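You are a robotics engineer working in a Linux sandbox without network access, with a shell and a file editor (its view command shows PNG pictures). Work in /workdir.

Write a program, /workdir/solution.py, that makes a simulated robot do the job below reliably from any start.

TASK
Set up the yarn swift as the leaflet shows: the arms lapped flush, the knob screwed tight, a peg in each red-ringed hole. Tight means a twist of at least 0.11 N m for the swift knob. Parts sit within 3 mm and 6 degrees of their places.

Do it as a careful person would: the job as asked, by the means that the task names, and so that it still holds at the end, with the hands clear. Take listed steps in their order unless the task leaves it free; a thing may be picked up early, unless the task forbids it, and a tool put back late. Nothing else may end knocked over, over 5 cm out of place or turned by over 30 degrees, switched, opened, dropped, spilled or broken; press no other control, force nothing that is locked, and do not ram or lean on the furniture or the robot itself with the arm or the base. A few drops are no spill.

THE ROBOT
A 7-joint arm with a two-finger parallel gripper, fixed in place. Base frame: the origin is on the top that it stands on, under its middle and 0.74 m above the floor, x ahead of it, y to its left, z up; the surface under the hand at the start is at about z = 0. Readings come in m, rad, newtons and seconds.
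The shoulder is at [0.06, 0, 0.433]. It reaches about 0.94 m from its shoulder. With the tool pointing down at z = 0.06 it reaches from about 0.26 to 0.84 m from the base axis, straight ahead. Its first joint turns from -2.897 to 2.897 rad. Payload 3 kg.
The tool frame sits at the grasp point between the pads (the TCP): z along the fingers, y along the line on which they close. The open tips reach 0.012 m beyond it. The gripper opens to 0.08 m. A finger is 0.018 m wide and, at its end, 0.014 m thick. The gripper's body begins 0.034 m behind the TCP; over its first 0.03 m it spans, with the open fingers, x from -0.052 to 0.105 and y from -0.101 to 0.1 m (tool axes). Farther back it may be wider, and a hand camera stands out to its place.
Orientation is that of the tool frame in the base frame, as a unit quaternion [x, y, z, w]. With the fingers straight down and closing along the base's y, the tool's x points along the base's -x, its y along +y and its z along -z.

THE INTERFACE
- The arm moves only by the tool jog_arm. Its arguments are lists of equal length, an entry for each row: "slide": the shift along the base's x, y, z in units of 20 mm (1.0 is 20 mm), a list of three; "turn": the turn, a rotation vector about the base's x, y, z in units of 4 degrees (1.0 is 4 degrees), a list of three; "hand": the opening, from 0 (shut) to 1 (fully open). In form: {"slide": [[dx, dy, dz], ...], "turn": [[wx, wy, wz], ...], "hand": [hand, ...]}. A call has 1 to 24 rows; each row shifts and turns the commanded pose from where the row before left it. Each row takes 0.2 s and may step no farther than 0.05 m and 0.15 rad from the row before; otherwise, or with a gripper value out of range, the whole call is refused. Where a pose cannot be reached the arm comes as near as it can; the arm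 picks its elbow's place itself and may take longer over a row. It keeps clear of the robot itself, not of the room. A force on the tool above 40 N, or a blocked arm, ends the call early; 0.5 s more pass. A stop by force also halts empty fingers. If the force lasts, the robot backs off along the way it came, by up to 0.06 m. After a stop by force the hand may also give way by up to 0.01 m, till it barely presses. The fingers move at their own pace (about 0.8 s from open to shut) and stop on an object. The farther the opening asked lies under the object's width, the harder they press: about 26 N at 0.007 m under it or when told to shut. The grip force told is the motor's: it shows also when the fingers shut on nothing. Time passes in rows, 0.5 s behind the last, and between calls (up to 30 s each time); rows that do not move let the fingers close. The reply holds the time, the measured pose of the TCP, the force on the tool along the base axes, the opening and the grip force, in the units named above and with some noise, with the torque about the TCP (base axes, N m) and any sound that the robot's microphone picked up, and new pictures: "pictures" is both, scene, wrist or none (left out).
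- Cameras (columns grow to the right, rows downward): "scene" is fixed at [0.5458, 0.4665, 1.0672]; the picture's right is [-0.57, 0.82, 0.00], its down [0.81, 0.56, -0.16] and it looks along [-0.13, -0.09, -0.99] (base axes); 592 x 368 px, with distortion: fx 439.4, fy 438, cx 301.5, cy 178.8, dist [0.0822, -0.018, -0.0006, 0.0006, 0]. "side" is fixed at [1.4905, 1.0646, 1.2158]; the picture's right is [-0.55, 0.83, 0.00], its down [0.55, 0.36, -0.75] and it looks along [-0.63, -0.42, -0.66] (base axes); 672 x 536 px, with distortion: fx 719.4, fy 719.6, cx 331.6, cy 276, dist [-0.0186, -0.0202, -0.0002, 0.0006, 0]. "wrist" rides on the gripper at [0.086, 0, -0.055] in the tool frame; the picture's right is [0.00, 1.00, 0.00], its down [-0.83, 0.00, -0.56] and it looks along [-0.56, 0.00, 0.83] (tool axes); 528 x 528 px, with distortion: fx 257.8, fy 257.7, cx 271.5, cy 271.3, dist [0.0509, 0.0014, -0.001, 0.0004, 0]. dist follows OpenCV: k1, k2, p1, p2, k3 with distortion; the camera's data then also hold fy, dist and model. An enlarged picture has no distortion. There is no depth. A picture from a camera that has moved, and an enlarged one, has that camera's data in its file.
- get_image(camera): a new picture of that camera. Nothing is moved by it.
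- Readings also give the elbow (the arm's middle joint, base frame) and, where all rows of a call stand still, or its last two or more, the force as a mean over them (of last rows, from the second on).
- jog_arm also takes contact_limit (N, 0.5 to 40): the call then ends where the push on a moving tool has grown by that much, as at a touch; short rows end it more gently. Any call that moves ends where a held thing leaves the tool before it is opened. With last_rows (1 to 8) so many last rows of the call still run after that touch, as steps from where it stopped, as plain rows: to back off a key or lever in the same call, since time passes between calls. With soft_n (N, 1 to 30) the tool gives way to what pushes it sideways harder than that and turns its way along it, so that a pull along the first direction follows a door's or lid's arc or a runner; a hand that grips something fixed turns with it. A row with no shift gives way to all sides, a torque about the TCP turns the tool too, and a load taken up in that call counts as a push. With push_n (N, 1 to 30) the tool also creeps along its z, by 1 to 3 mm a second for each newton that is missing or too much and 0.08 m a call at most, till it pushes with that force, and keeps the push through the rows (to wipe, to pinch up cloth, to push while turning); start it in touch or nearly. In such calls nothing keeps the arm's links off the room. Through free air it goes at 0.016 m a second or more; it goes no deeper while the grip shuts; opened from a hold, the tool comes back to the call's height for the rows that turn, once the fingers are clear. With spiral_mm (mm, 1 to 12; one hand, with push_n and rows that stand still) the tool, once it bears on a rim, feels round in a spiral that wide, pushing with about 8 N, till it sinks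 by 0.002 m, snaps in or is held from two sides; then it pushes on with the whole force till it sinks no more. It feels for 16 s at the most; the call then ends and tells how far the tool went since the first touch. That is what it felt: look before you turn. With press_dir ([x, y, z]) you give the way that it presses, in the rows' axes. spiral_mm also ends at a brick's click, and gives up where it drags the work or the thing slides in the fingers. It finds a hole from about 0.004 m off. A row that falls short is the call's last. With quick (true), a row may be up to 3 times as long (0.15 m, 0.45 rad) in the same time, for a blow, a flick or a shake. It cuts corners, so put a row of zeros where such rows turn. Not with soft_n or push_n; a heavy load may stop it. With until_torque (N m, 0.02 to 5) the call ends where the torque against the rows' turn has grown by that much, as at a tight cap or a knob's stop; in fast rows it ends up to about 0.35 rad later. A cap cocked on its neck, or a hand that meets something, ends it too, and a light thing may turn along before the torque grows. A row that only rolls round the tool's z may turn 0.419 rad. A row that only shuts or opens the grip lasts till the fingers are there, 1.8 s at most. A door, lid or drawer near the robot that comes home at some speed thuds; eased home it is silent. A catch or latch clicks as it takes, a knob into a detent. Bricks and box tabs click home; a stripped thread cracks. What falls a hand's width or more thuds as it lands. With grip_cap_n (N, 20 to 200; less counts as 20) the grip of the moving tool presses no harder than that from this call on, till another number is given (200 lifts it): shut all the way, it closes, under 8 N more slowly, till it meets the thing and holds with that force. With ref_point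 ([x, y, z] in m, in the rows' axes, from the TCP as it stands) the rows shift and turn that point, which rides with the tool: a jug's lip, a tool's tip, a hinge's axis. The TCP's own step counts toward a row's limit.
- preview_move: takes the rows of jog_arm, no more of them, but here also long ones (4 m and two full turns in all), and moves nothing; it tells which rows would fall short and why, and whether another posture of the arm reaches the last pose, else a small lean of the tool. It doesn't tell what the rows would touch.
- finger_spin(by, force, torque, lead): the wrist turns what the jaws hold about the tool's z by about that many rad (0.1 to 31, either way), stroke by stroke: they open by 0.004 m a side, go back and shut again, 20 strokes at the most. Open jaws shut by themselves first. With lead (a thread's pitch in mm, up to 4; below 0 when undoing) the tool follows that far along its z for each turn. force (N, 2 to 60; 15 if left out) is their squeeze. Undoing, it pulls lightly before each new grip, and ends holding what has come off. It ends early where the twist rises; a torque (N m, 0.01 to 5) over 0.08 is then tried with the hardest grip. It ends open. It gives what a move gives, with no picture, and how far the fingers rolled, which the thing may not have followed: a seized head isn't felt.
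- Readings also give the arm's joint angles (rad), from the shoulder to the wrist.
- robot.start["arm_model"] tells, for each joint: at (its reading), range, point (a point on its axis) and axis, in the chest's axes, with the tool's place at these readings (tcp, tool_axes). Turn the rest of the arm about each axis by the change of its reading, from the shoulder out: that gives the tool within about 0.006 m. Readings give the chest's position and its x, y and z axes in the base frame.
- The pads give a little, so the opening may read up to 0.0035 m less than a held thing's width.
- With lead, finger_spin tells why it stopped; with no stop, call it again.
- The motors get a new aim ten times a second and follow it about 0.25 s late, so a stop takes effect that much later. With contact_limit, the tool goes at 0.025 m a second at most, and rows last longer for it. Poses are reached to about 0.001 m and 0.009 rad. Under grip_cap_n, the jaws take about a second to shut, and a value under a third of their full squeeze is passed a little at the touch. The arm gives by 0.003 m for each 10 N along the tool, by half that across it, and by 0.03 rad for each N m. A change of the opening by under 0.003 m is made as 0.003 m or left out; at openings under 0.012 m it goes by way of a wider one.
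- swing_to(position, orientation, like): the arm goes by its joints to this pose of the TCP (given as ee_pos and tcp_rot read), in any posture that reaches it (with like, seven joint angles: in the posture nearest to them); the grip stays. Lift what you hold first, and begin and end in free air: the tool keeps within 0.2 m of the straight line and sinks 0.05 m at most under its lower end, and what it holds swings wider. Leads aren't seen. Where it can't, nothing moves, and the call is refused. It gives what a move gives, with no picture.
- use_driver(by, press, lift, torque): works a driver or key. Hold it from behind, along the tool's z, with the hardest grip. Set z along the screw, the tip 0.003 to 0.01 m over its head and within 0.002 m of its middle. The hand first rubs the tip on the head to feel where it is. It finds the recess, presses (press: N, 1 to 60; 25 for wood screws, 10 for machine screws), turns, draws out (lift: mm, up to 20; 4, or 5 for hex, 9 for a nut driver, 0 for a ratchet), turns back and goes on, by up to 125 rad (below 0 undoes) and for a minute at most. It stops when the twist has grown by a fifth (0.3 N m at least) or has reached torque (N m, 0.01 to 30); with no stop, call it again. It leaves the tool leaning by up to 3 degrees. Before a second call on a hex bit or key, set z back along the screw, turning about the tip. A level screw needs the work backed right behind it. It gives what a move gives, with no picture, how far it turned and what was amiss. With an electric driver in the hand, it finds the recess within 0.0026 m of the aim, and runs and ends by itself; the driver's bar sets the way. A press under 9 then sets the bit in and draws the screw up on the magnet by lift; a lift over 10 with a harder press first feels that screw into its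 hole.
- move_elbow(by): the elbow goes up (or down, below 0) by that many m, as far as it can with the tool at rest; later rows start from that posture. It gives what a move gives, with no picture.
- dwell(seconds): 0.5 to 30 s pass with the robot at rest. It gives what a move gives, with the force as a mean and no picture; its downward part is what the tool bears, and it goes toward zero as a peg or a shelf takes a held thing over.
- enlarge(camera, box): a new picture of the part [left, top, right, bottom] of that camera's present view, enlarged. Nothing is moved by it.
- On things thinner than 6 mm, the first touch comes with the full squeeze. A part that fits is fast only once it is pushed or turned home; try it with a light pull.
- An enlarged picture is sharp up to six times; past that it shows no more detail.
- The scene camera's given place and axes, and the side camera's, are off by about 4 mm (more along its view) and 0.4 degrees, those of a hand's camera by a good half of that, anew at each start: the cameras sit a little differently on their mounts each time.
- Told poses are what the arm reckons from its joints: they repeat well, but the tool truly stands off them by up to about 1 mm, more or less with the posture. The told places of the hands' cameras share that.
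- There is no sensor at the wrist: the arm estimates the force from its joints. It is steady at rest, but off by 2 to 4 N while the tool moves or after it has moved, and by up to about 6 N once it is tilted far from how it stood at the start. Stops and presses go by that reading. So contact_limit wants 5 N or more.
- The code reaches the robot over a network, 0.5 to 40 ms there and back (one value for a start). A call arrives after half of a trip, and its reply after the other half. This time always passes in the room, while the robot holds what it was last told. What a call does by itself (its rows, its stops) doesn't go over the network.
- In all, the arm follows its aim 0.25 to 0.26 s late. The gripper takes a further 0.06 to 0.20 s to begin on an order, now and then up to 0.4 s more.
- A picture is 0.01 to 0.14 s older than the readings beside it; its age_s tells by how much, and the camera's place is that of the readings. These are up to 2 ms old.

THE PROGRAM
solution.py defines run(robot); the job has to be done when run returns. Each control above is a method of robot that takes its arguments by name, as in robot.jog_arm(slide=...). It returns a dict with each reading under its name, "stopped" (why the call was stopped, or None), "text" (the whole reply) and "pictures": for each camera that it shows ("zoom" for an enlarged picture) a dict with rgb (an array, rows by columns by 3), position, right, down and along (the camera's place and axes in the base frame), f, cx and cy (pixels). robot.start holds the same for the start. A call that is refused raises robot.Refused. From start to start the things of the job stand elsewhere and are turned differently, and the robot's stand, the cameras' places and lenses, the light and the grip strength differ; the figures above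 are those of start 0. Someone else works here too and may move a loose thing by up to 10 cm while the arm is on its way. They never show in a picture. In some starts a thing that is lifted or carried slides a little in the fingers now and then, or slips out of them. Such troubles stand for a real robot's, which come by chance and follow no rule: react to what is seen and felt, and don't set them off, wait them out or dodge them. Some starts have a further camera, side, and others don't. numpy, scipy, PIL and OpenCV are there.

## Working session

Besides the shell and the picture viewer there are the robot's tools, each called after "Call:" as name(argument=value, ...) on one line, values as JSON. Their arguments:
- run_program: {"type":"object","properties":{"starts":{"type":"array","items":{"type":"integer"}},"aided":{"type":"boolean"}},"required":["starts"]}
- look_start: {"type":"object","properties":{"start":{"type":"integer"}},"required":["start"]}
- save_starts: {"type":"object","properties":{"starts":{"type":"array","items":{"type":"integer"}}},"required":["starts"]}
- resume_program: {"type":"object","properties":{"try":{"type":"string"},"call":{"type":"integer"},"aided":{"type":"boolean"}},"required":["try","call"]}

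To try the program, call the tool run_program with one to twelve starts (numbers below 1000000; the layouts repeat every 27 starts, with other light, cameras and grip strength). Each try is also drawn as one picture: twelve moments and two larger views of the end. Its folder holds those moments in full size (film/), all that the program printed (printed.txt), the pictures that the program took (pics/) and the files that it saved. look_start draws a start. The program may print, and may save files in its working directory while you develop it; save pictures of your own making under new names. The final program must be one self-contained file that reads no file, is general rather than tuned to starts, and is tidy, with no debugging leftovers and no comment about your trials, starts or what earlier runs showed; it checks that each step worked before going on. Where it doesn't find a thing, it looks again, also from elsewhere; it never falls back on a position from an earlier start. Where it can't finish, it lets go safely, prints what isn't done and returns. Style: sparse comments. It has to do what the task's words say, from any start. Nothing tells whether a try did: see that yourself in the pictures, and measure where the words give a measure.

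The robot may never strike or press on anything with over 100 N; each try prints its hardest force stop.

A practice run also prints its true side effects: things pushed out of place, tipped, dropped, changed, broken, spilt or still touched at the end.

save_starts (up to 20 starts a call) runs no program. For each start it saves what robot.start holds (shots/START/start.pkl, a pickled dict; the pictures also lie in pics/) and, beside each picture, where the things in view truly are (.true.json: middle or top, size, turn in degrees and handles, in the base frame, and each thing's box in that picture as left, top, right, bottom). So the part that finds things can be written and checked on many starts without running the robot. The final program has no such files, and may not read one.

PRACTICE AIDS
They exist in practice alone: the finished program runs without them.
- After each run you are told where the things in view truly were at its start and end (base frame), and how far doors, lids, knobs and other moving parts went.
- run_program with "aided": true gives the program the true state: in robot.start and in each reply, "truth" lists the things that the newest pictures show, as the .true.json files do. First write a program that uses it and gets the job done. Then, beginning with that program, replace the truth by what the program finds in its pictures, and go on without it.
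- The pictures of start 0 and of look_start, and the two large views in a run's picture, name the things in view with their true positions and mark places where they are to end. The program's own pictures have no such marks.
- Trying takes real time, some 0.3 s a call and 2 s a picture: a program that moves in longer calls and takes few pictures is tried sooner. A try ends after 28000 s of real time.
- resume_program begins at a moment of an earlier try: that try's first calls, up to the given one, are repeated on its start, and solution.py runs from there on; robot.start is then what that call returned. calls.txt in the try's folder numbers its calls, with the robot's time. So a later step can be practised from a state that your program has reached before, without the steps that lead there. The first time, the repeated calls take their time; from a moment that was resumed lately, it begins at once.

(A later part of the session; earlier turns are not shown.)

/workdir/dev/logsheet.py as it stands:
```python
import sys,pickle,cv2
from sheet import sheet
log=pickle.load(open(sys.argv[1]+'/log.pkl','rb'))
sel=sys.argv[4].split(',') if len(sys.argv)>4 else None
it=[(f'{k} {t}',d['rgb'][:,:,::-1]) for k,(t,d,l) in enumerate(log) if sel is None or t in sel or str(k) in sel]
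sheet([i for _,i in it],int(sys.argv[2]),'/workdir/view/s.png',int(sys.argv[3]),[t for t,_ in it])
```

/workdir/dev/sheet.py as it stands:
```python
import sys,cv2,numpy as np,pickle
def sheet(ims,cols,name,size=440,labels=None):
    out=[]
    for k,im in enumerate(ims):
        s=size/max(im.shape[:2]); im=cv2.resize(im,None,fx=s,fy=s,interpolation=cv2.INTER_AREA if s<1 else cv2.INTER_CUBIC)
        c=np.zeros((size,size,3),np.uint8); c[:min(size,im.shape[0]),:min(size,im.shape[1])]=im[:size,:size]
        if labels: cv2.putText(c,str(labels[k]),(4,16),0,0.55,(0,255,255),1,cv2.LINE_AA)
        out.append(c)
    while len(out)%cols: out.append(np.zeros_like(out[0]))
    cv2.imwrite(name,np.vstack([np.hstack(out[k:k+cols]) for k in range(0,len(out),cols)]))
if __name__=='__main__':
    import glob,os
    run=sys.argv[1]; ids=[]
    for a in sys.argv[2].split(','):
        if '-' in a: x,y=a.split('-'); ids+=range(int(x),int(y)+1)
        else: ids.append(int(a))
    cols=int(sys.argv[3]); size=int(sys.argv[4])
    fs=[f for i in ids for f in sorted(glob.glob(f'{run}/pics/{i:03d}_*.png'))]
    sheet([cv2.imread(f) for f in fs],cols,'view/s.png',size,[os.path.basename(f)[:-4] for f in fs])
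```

Call:
run_program(starts=[4,25], aided=true)

```text
start 4: the program ran to its end; ended at 27 s after 20 calls; force stops 0; side effects: none; picture: runs/012_start4/film.png
truly, at the start (base frame, m): swift foot middle [0.359, 0.358, 0.041], turned -89.0 degrees; thrust ring middle [0.347, 0.195, 0.005], turned -3.0 degrees; swift arm middle [0.63, 0.322, 0.009], turned 63.0 degrees; swift arm middle [0.818, 0.332, 0.009], turned -83.0 degrees; yarn peg middle [0.207, 0.3, 0.057], turned 180.0 degrees; yarn peg middle [0.162, 0.3, 0.057], turned 180.0 degrees; yarn peg middle [0.117, 0.3, 0.057], turned 180.0 degrees; yarn peg middle [0.072, 0.3, 0.057], turned 180.0 degrees; swift knob middle [0.406, 0.501, 0.014], turned -88.0 degrees; lantern cane middle [-0.12, 0.455, 0.047], turned 180.0 degrees; lantern cane middle [-0.12, 0.417, 0.047], turned 180.0 degrees; lantern cane middle [-0.12, 0.379, 0.047], turned 180.0 degrees; lantern cane middle [-0.12, 0.341, 0.047], turned 180.0 degrees; lantern cane middle [-0.12, 0.303, 0.047], turned 180.0 degrees; lantern cane middle [-0.12, 0.265, 0.047], turned 180.0 degrees
truly, at the end (base frame, m): 
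near [0.8152 0.3318 0.0429] [0.691, 1.464, -0.421, 0.979, 0.419, 0.258, -2.896] [0.3298, 0.179, 0.392] [1.1, -0.23, 3.18] ["joints allow a turn about the tool's z of: [5.236, -1.222]"]
touch [0.8157 0.3318 0.0324] [0.681, 1.501, -0.422, 0.932, 0.407, 0.265, -2.878] [0.3301, 0.1749, 0.38] None ["joints allow a turn about the tool's z of: [5.236, -1.222]"]
press [0.816  0.332  0.0324] [0.679, 1.503, -0.422, 0.93, 0.407, 0.265, -2.878] [0.33, 0.1752, 0.379] [-0.45, -0.93, 7.55] ["joints allow a turn about the tool's z of: [5.236, -1.222]"]
drag [0.8011 0.33   0.0326] [0.707, 1.438, -0.398, 1.065, 0.415, 0.195, -2.902] [0.3272, 0.1859, 0.4001] [2.97, 0.43, 7.32] ["joints allow a turn about the tool's z of: [5.236, -1.396]"]
[(' arm', [0.63, 0.322, 0.009], 63.0, 0), (' arm', [0.805, 0.33, 0.009], -82.0, 180), (' peg', [0.207, 0.3, 0.057], 180.0, 0), (' peg', [0.162, 0.3, 0.057], 180.0, 0), (' peg', [0.117, 0.3, 0.057], 180.0, 0), (' peg', [0.072, 0.3, 0.057], 180.0, 0)]
drag [0.7854 0.329  0.0324] [0.73, 1.382, -0.377, 1.178, 0.419, 0.138, -2.916] [0.322, 0.1941, 0.4172] [3.26, 0.62, 7.13] ["joints allow a turn about the tool's z of: [5.411, -1.571]"]
[(' arm', [0.63, 0.322, 0.009], 63.0, 0), (' arm', [0.79, 0.329, 0.009], -81.0, 180), (' peg', [0.207, 0.3, 0.057], 180.0, 0), (' peg', [0.162, 0.3, 0.057], 180.0, 0), (' peg', [0.117, 0.3, 0.057], 180.0, 0), (' peg', [0.072, 0.3, 0.057], 180.0, 0)]
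drag [0.7715 0.3265 0.0324] [0.745, 1.339, -0.36, 1.271, 0.422, 0.087, -2.929] [0.3191, 0.199, 0.431] [2.37, 1.17, 6.63] ["joints allow a turn about the tool's z of: [5.411, -1.571]"]
[(' arm', [0.63, 0.322, 0.009], 63.0, 0), (' arm', [0.776, 0.327, 0.009], -81.0, 180), (' peg', [0.207, 0.3, 0.057], 180.0, 0), (' peg', [0.162, 0.3, 0.057], 180.0, 0), (' peg', [0.117, 0.3, 0.057], 180.0, 0), (' peg', [0.072, 0.3, 0.057], 180.0, 0)]
drag [0.7554 0.3256 0.0324] [0.761, 1.295, -0.344, 1.36, 0.422, 0.04, -2.936] [0.3149, 0.204, 0.4441] [1.74, -0.26, 6.8] ["joints allow a turn about the tool's z of: [5.411, -1.745]"]
[(' arm', [0.63, 0.322, 0.009], 63.0, 0), (' arm', [0.76, 0.326, 0.009], -85.0, 180), (' peg', [0.207, 0.3, 0.057], 180.0, 0), (' peg', [0.162, 0.3, 0.057], 180.0, 0), (' peg', [0.117, 0.3, 0.057], 180.0, 0), (' peg', [0.072, 0.3, 0.057], 180.0, 0)]
[]

start 25: the program ran to its end; ended at 24 s after 17 calls; force stops 0; side effects: swift peg3 is still touched; picture: runs/012_start25/film.png
truly, at the start (base frame, m): swift foot middle [0.414, -0.136, 0.041], turned 90.0 degrees; thrust ring middle [0.604, -0.005, 0.005], turned -81.0 degrees; swift arm middle [0.653, -0.276, 0.009], turned -113.0 degrees; swift arm middle [0.769, -0.375, 0.009], turned -127.0 degrees; yarn peg middle [0.324, 0.03, 0.057], turned 135.0 degrees; yarn peg middle [0.292, 0.062, 0.057], turned 135.0 degrees; yarn peg middle [0.26, 0.094, 0.057], turned 135.0 degrees; yarn peg middle [0.228, 0.125, 0.057], turned 135.0 degrees; swift knob middle [0.307, 0.257, 0.014], turned 62.0 degrees; lantern cane middle [0.202, 0.371, 0.047], turned 135.0 degrees; lantern cane middle [0.175, 0.344, 0.047], turned 135.0 degrees; lantern cane middle [0.148, 0.317, 0.047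], turned 135.0 degrees; lantern cane middle [0.121, 0.291, 0.047], turned 135.0 degrees
truly, at the end (base frame, m): swift foot middle [0.414, -0.136, 0.041], turned 90.0 degrees; thrust ring middle [0.604, -0.005, 0.005], turned -81.0 degrees; swift arm middle [0.653, -0.276, 0.009], turned -113.0 degrees; swift arm middle [0.769, -0.375, 0.009], turned -127.0 degrees; yarn peg middle [0.324, 0.03, 0.057], turned 135.0 degrees; yarn peg middle [0.292, 0.062, 0.057], turned 135.0 degrees; yarn peg middle [0.26, 0.094, 0.057], turned 135.0 degrees; yarn peg middle [0.446, -0.095, 0.177], turned 30.0 degrees; swift knob middle [0.307, 0.257, 0.014], turned 62.0 degrees; leaflet middle [0.322, -0.443, 0.133], turned 131.0 degrees
out [0.3243 0.1965 0.2003] [0.637, -0.077, 0.002, 2.944, -0.002, 0.274, -1.716] [0.106, 0.0349, 0.754] [-0.26, -0.41, 0.09] ["joints allow a turn about the tool's z of: [3.84, -1.92]"]
in [0.276  0.1607 0.1346] [0.621, 0.192, 0.264, 2.997, 0.894, -0.065, -2.368] [0.1599, 0.098, 0.7279] [1.95, -0.65, 1.15] ["joints allow a turn about the tool's z of: [4.712, -1.396]"]
over [0.2291 0.1261 0.1254] [-0.267, 0.616, 1.098, 3.033, 1.257, -0.572, -2.812] [0.2848, 0.0151, 0.6689] [1.28, 0.95, 1.65] ["joints allow a turn about the tool's z of: [0.0, 0.0]"]
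at [0.2295 0.1264 0.078 ] [0.093, 0.667, 0.634, 3.035, 0.737, -0.576, -2.386] [0.3021, 0.072, 0.6399] [0.91, 0.08, -0.77] ["joints allow a turn about the tool's z of: [1.396, -1.222]"]
up [0.2285 0.1252 0.1008] [-0.105, 0.642, 0.881, 3.033, 1.03, -0.565, -2.632] [0.297, 0.039, 0.655] [-0.79, 0.05, 0.16] ["joints allow a turn about the tool's z of: [0.0, 0.0]"]
[(' arm', [0.653, -0.276, 0.009], -113.0, 0), (' arm', [0.769, -0.375, 0.009], -127.0, 180), (' peg', [0.324, 0.03, 0.057], 135.0, 0), (' peg', [0.292, 0.062, 0.057], 135.0, 0), (' peg', [0.26, 0.094, 0.057], 135.0, 0), (' peg', [0.228, 0.125, 0.08], 135.0, 1)]
away [0.2936 0.1749 0.176 ] [-0.323, 0.548, 1.19, 2.646, 2.03, -0.574, -3.643] [0.2651, 0.0122, 0.6871] None ['out of reach, approached as far as the arm can: row 4 (row 4: joint 6, 7 at its end (1 is at the sho', "joints allow a turn about the tool's z of: [6.283, 0.0]"]
far [ 0.4457 -0.0945  0.1977] [-0.518, 0.452, 0.353, 2.152, 2.859, -0.571, -3.63] [0.2552, -0.0779, 0.6828] None ['out of reach, approached as far as the arm can: row 1 (row 1: joint 5, 6, 7 at its end (1 is at the ', "joints allow a turn about the tool's z of: [5.585, 0.0]"]
elbow [ 0.4458 -0.0944  0.1978] [-0.518, 0.452, 0.353, 2.152, 2.859, -0.571, -3.63] [0.2552, -0.0779, 0.6828] None ['out of reach, approached as far as the arm can: row 1']
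```

```bash
cd /workdir; cat runs/012_start4/printed.txt runs/013_start25/printed.txt | cut -c1-260; python3 dev/logsheet.py runs/013_start25 3 500
```

```text
near [0.8152 0.3318 0.0429] [0.691, 1.464, -0.421, 0.979, 0.419, 0.258, -2.896] [0.3298, 0.179, 0.392] [1.1, -0.23, 3.18] ["joints allow a turn about the tool's z of: [5.236, -1.222]"]
touch [0.8157 0.3318 0.0324] [0.681, 1.501, -0.422, 0.932, 0.407, 0.265, -2.878] [0.3301, 0.1749, 0.38] None ["joints allow a turn about the tool's z of: [5.236, -1.222]"]
press [0.816  0.332  0.0324] [0.679, 1.503, -0.422, 0.93, 0.407, 0.265, -2.878] [0.33, 0.1752, 0.379] [-0.45, -0.93, 7.55] ["joints allow a turn about the tool's z of: [5.236, -1.222]"]
drag [0.8011 0.33   0.0326] [0.707, 1.438, -0.398, 1.065, 0.415, 0.195, -2.902] [0.3272, 0.1859, 0.4001] [2.97, 0.43, 7.32] ["joints allow a turn about the tool's z of: [5.236, -1.396]"]
[(' arm', [0.63, 0.322, 0.009], 63.0, 0), (' arm', [0.805, 0.33, 0.009], -82.0, 180), (' peg', [0.207, 0.3, 0.057], 180.0, 0), (' peg', [0.162, 0.3, 0.057], 180.0, 0), (' peg', [0.117, 0.3, 0.057], 180.0, 0), (' peg', [0.072, 0.3, 0.057], 180.0, 0)]
drag [0.7854 0.329  0.0324] [0.73, 1.382, -0.377, 1.178, 0.419, 0.138, -2.916] [0.322, 0.1941, 0.4172] [3.26, 0.62, 7.13] ["joints allow a turn about the tool's z of: [5.411, -1.571]"]
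[(' arm', [0.63, 0.322, 0.009], 63.0, 0), (' arm', [0.79, 0.329, 0.009], -81.0, 180), (' peg', [0.207, 0.3, 0.057], 180.0, 0), (' peg', [0.162, 0.3, 0.057], 180.0, 0), (' peg', [0.117, 0.3, 0.057], 180.0, 0), (' peg', [0.072, 0.3, 0.057], 180.0, 0)]
drag [0.7715 0.3265 0.0324] [0.745, 1.339, -0.36, 1.271, 0.422, 0.087, -2.929] [0.3191, 0.199, 0.431] [2.37, 1.17, 6.63] ["joints allow a turn about the tool's z of: [5.411, -1.571]"]
[(' arm', [0.63, 0.322, 0.009], 63.0, 0), (' arm', [0.776, 0.327, 0.009], -81.0, 180), (' peg', [0.207, 0.3, 0.057], 180.0, 0), (' peg', [0.162, 0.3, 0.057], 180.0, 0), (' peg', [0.117, 0.3, 0.057], 180.0, 0), (' peg', [0.072, 0.3, 0.057], 180.0, 0)]
drag [0.7554 0.3256 0.0324] [0.761, 1.295, -0.344, 1.36, 0.422, 0.04, -2.936] [0.3149, 0.204, 0.4441] [1.74, -0.26, 6.8] ["joints allow a turn about the tool's z of: [5.411, -1.745]"]
[(' arm', [0.63, 0.322, 0.009], 63.0, 0), (' arm', [0.76, 0.326, 0.009], -85.0, 180), (' peg', [0.207, 0.3, 0.057], 180.0, 0), (' peg', [0.162, 0.3, 0.057], 180.0, 0), (' peg', [0.117, 0.3, 0.057], 180.0, 0), (' peg', [0.072, 0.3, 0.057], 180.0, 0)]
[]cat: runs/013_start25/printed.txt: No such file or directory
Traceback (most recent call last):
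  File "/workdir/dev/logsheet.py", line 3, in <module>
    log=pickle.load(open(sys.argv[1]+'/log.pkl','rb'))
                    ~~~~^^^^^^^^^^^^^^^^^^^^^^^^^^^^^
FileNotFoundError: [Errno 2] No such file or directory: 'runs/013_start25/log.pkl'
```

View /workdir/view/s.png

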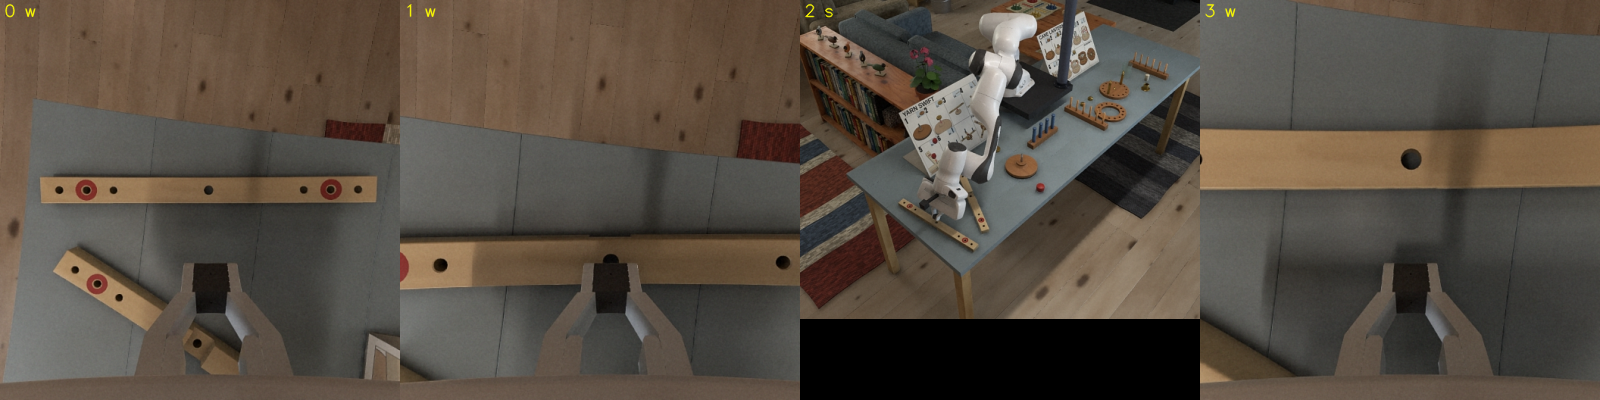

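```bash
cd /workdir; ls; ls dev runs; wc -l dev/*.py; cat dev/lib0.py dev/vis0.py dev/data.py
```

```text
dev
pics
runs
shots
solution.py
start0
view
dev:
c1.py
c2.py
data.py
e1.py
e2.py
e3.py
e4.py
e5.py
e6.py
e7.py
e8.py
lib0.py
logsheet.py
m1.py
montage.py
sheet.py
view
vis0.py

runs:
003_start0
004_start0
005_start0
006_start0
007_start0
008_start0
009_start0
010_start0
011_start4
012_start25
012_start4
   31 dev/c1.py
   13 dev/c2.py
   13 dev/data.py
   24 dev/e1.py
   26 dev/e2.py
   23 dev/e3.py
   19 dev/e4.py
   21 dev/e5.py
   15 dev/e6.py
   26 dev/e7.py
   34 dev/e8.py
   62 dev/lib0.py
    6 dev/logsheet.py
   17 dev/m1.py
   18 dev/montage.py
   19 dev/sheet.py
   75 dev/vis0.py
  442 total
import numpy as np, cv2, pickle
from scipy.spatial.transform import Rotation as Rot
np.set_printoptions(precision=4, suppress=True, linewidth=160)
def down(yaw, tilt=0., az=0.):
    c,s=np.cos(yaw),np.sin(yaw)
    R=np.array([[-c,-s,0],[-s,c,0],[0,0,-1.]])
    return Rot.from_rotvec(tilt*np.array([np.sin(az),-np.cos(az),0])).as_matrix()@R
CAM_P=np.array([0.086,0,-0.0553]); a_=np.radians(34.25)
CAM_R=np.array([[0,1,0],[-np.cos(a_),0,-np.sin(a_)],[-np.sin(a_),0,np.cos(a_)]]).T
class Bot:
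    def __init__(s,robot):
        s.r=robot; s.last=robot.start; s.hand=min(1,robot.start['opening']/0.08); s.log=[]
    @property
    def p(s): return np.array(s.last['ee_pos'])
    @property
    def R(s): return Rot.from_quat(s.last['tcp_rot']).as_matrix()
    def show(s,tag=''):
        l=s.last
        print(tag,'t',l['t'],'p',l['ee_pos'],'q',l['tcp_rot'],'F',l['wrist_force'],'T',l['torque'],'op',l['opening'],l['finger_force'],'stop',l['stopped'])
        extra=[x for x in l['text'].split('\n') if x.split(':')[0] not in ('t','ee_pos','tcp_rot','wrist_force','torque','opening','finger_force','joint angles','elbow','chest position','chest axes')]
        if extra: print('   ',extra)
    def jog(s,sl,tu=None,**kw):
        sl=np.array(sl,float).reshape(-1,3); tu=np.zeros_like(sl) if tu is None else np.array(tu,float).reshape(-1,3)
        s.last=s.r.jog_arm(slide=(sl/0.02).tolist(),turn=(tu/np.radians(4)).tolist(),hand=[float(s.hand)]*len(sl),**kw)
        return s.last
    def move(s,p,R=None,step=0.04,turn=None,fine=False,**kw):
        d=np.array(p)-s.p
        w=np.zeros(3) if R is None else Rot.from_matrix(R@s.R.T).as_rotvec()
        if turn is not None: w=np.array([0,0,turn])
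        n=int(max(1,np.ceil(np.linalg.norm(d)/step),np.ceil(np.linalg.norm(w)/0.13)))
        k=n
        while k>0:
            m=min(k,22); k-=m
            z=[[0,0,0]]*(0 if k else 2)
            s.jog([d/n]*m+z,[w/n]*m+z,**kw)
            if s.last['stopped']: s.show('STOP'); return False
        if fine: s.move(p,R)
        return True
    def goto(s,p,yaw,**kw):
        az=lambda p: np.arctan2(p[1],p[0]-0.06)
        rel=(yaw-az(p)+2.3)%(2*np.pi)-2.3
        q7=s.last['joint angles'][6]
        y0=np.arctan2(-s.R[0,1],s.R[1,1]); rel0=(y0-az(s.p)+q7+np.pi)%(2*np.pi)-np.pi-q7
        s.move(p,turn=(az(p)+rel)-(az(s.p)+rel0))
        s.move(p,down(yaw),**kw)
    def grip(s,w,**kw):
        s.hand=w/0.08; s.jog([[0,0,0]]*6,**kw)
    def cam(s):
        return s.p+s.R@CAM_P, s.R@CAM_R
    def pic(s,cam,tag=''):
        r=s.r.get_image(camera=cam); s.log.append((tag,r['pictures'][cam],{k:v for k,v in s.last.items() if k!='pictures'})); return r
    def zoom(s,P,rad,tag='',cam='wrist'):
        if cam=='wrist':
            c,R=s.cam(); f,cx,cy=257.8,271.5,271.3; W,H=528,528; k1=0.0509
        else:
            d=s.r.start['pictures'][cam]; c=d['position']; R=np.array([d['right'],d['down'],d['along']]).T; f,cx,cy=d['f'],d['cx'],d['cy']; H,W=d['rgb'].shape[:2]; k1=d['dist'][0]
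        v=R.T@(np.array(P)-c); x=v[:2]/v[2]; x=x*(1+k1*x@x); u=x*f+[cx,cy]; h=max(44,f*rad/v[2])
        box=[int(max(0,u[0]-h)),int(max(0,u[1]-h)),int(min(W,u[0]+h)),int(min(H,u[1]+h))]
        r=s.r.enlarge(camera=cam,box=box); s.log.append((tag,r['pictures']['zoom'],{k:v for k,v in s.last.items() if k!='pictures'})); return r
    def save(s): pickle.dump(s.log,open('log.pkl','wb'))
def truth(st,name): 
    return [t for t in st['truth'] if t['name']==name]
import numpy as np, cv2, pickle
from scipy.spatial.transform import Rotation as Rot
from scipy.optimize import least_squares
np.set_printoptions(precision=4, suppress=True, linewidth=160)
class View:
    def __init__(s,d,fix=np.zeros(6)):
        s.rgb=d['rgb']; s.p0=np.array(d['position']); R=np.array([d['right'],d['down'],d['along']]).T
        s.R0=Rot.from_matrix(R).as_matrix(); s.f=np.array([d['f'],d.get('fy',d['f'])]); s.c=np.array([d['cx'],d['cy']]); s.dist=d.get('dist'); s.set(fix)
    def set(s,fix):
        s.p=s.p0+s.R0@fix[:3]; s.R=s.R0@Rot.from_rotvec(fix[3:]).as_matrix()
    def px(s,P):
        v=(np.asarray(P)-s.p)@s.R; x=v[...,:2]/v[...,2:]
        if s.dist is not None:
            k1,k2,p1,p2,_=s.dist; r=(x*x).sum(-1,keepdims=True); a,b=x[...,:1],x[...,1:]
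            x=x*(1+k1*r+k2*r*r)+np.concatenate([2*p1*a*b+p2*(r+2*a*a),p1*(r+2*b*b)+2*p2*a*b],-1)
        return x*s.f+s.c
    def ray(s,u):
        u=np.asarray(u,float); x=(u-s.c)/s.f
        if s.dist is not None: x=cv2.undistortPoints(x.reshape(-1,1,2),np.eye(3),np.array(s.dist)).reshape(x.shape)
        return np.concatenate([x,np.ones(x.shape[:-1]+(1,))],-1)@s.R.T
    def on(s,u,z):
        d=s.ray(u); return s.p+d*((z-s.p[2])/d[...,2:])
N=72; TH=np.arange(N)*2*np.pi/N
def circ(c,r,z): return np.c_[c[0]+r*np.cos(TH),c[1]+r*np.sin(TH),np.full(N,z)]
def search(v,q,n,reach):
    t=np.arange(-reach-2,reach+2.01,0.5); tg=n[:,::-1]*[1,-1]
    im=v.rgb.astype(np.float32); pr=0
    for k in (-1.5,0,1.5):
        g=(q[:,None]+k*tg[:,None]+t[None,:,None]*n[:,None]).astype(np.float32)
        pr=pr+cv2.remap(im,g[...,0],g[...,1],cv2.INTER_LINEAR,borderMode=cv2.BORDER_REPLICATE)/3
    g=np.linalg.norm(pr[:,4:]-pr[:,:-4],axis=2); t=t[2:-2]
    k=np.argmax(g[:,1:-1]*np.exp(-0.5*(t[1:-1]/reach)**2),1)+1; i=np.arange(len(k))
    a,b,c=g[i,k-1],g[i,k],g[i,k+1]
    off=t[k]+0.25*np.clip((a-c)/np.minimum(a-2*b+c,-1e-6),-2,2)
    H,W=im.shape[:2]
    ok=(b>6)&(q>3).all(1)&(q<[W-4,H-4]).all(1)
    return q+off[:,None]*n,ok
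def segs(v,P,groups):
    A,B,T=[],[],[]
    u=v.px(P)
    for kind,idx in groups:
        idx=np.asarray(idx)
        if kind=='hull': idx=idx[cv2.convexHull(u[idx].astype(np.float32),returnPoints=False)[:,0]]
        pairs=zip(idx,np.roll(idx,-1)) if kind!='line' else zip(idx[:-1],idx[1:])
        for a,b in pairs:
            m=int(min(60,max(1,np.linalg.norm(u[a]-u[b])/8)))
            for k in range(m): A.append(a);B.append(b);T.append((k+.5)/m)
    A,B,T=np.array(A),np.array(B),np.array(T)[:,None]
    d=u[B]-u[A]; n=d[:,::-1]*[1,-1]/np.linalg.norm(d,axis=1,keepdims=True)
    return A,B,T,n
def fit(views,model,groups,x0,reaches=(20,10,5,3,2),cam=None,prior=None):
    x=np.array(x0,float)
    for reach in reaches:
        obs=[]
        for k,v in enumerate(views):
            if cam: v.set(cam(x))
            P=model(x,k); A,B,T,n=segs(v,P,groups(k) if callable(groups) else groups)
            q,ok=search(v,v.px(P[A]*(1-T)+P[B]*T),n,reach); obs.append((A[ok],B[ok],T[ok],n[ok],q[ok]))
        def res(x,split=False):
            out=[]
            for k,(v,(A,B,T,n,q)) in enumerate(zip(views,obs)):
                if cam: v.set(cam(x))
                P=model(x,k); out.append(((v.px(P[A]*(1-T)+P[B]*T)-q)*n).sum(1))
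            if split: return out
            if prior: out.append(prior(x))
            return np.concatenate(out)
        r=least_squares(res,x,loss='cauchy',f_scale=max(0.5,reach/5),x_scale=1e-3); x=r.x
    rr=res(x,True)
    print('res',[f'{np.median(abs(e)):.2f}/{(abs(e)<1).mean():.2f}' for e in rr])
    return x
def draw(v,P,groups,scale=2):
    im=cv2.resize(v.rgb[:,:,::-1],None,fx=scale,fy=scale,interpolation=cv2.INTER_CUBIC)
    A,B,T,n=segs(v,P,groups)
    for q in v.px(P[A]*(1-T)+P[B]*T): cv2.circle(im,tuple(((q+.5)*scale*16-8).astype(int)),14,(0,255,0),-1,cv2.LINE_AA,4)
    return im
import pickle,os,json,numpy as np
def starts(rng=range(200)):
    for i in rng:
        f=f'/workdir/shots/{i}/start.pkl'
        if not os.path.exists(f): continue
        th={}
        for j in (i%27,i%27+27,i%27+54,i):
          for c in ['scene','side','wrist']:
            g=f'/workdir/shots/{j}/pics/000_{c}.true.json'
            if os.path.exists(g):
                for t in json.load(open(g))['things']: th[(t['name'],tuple(t['centre']))]=t
        yield i,pickle.load(open(f,'rb')),list(th.values())
def get(th,n): return [t for t in th if t['name']==n]
```

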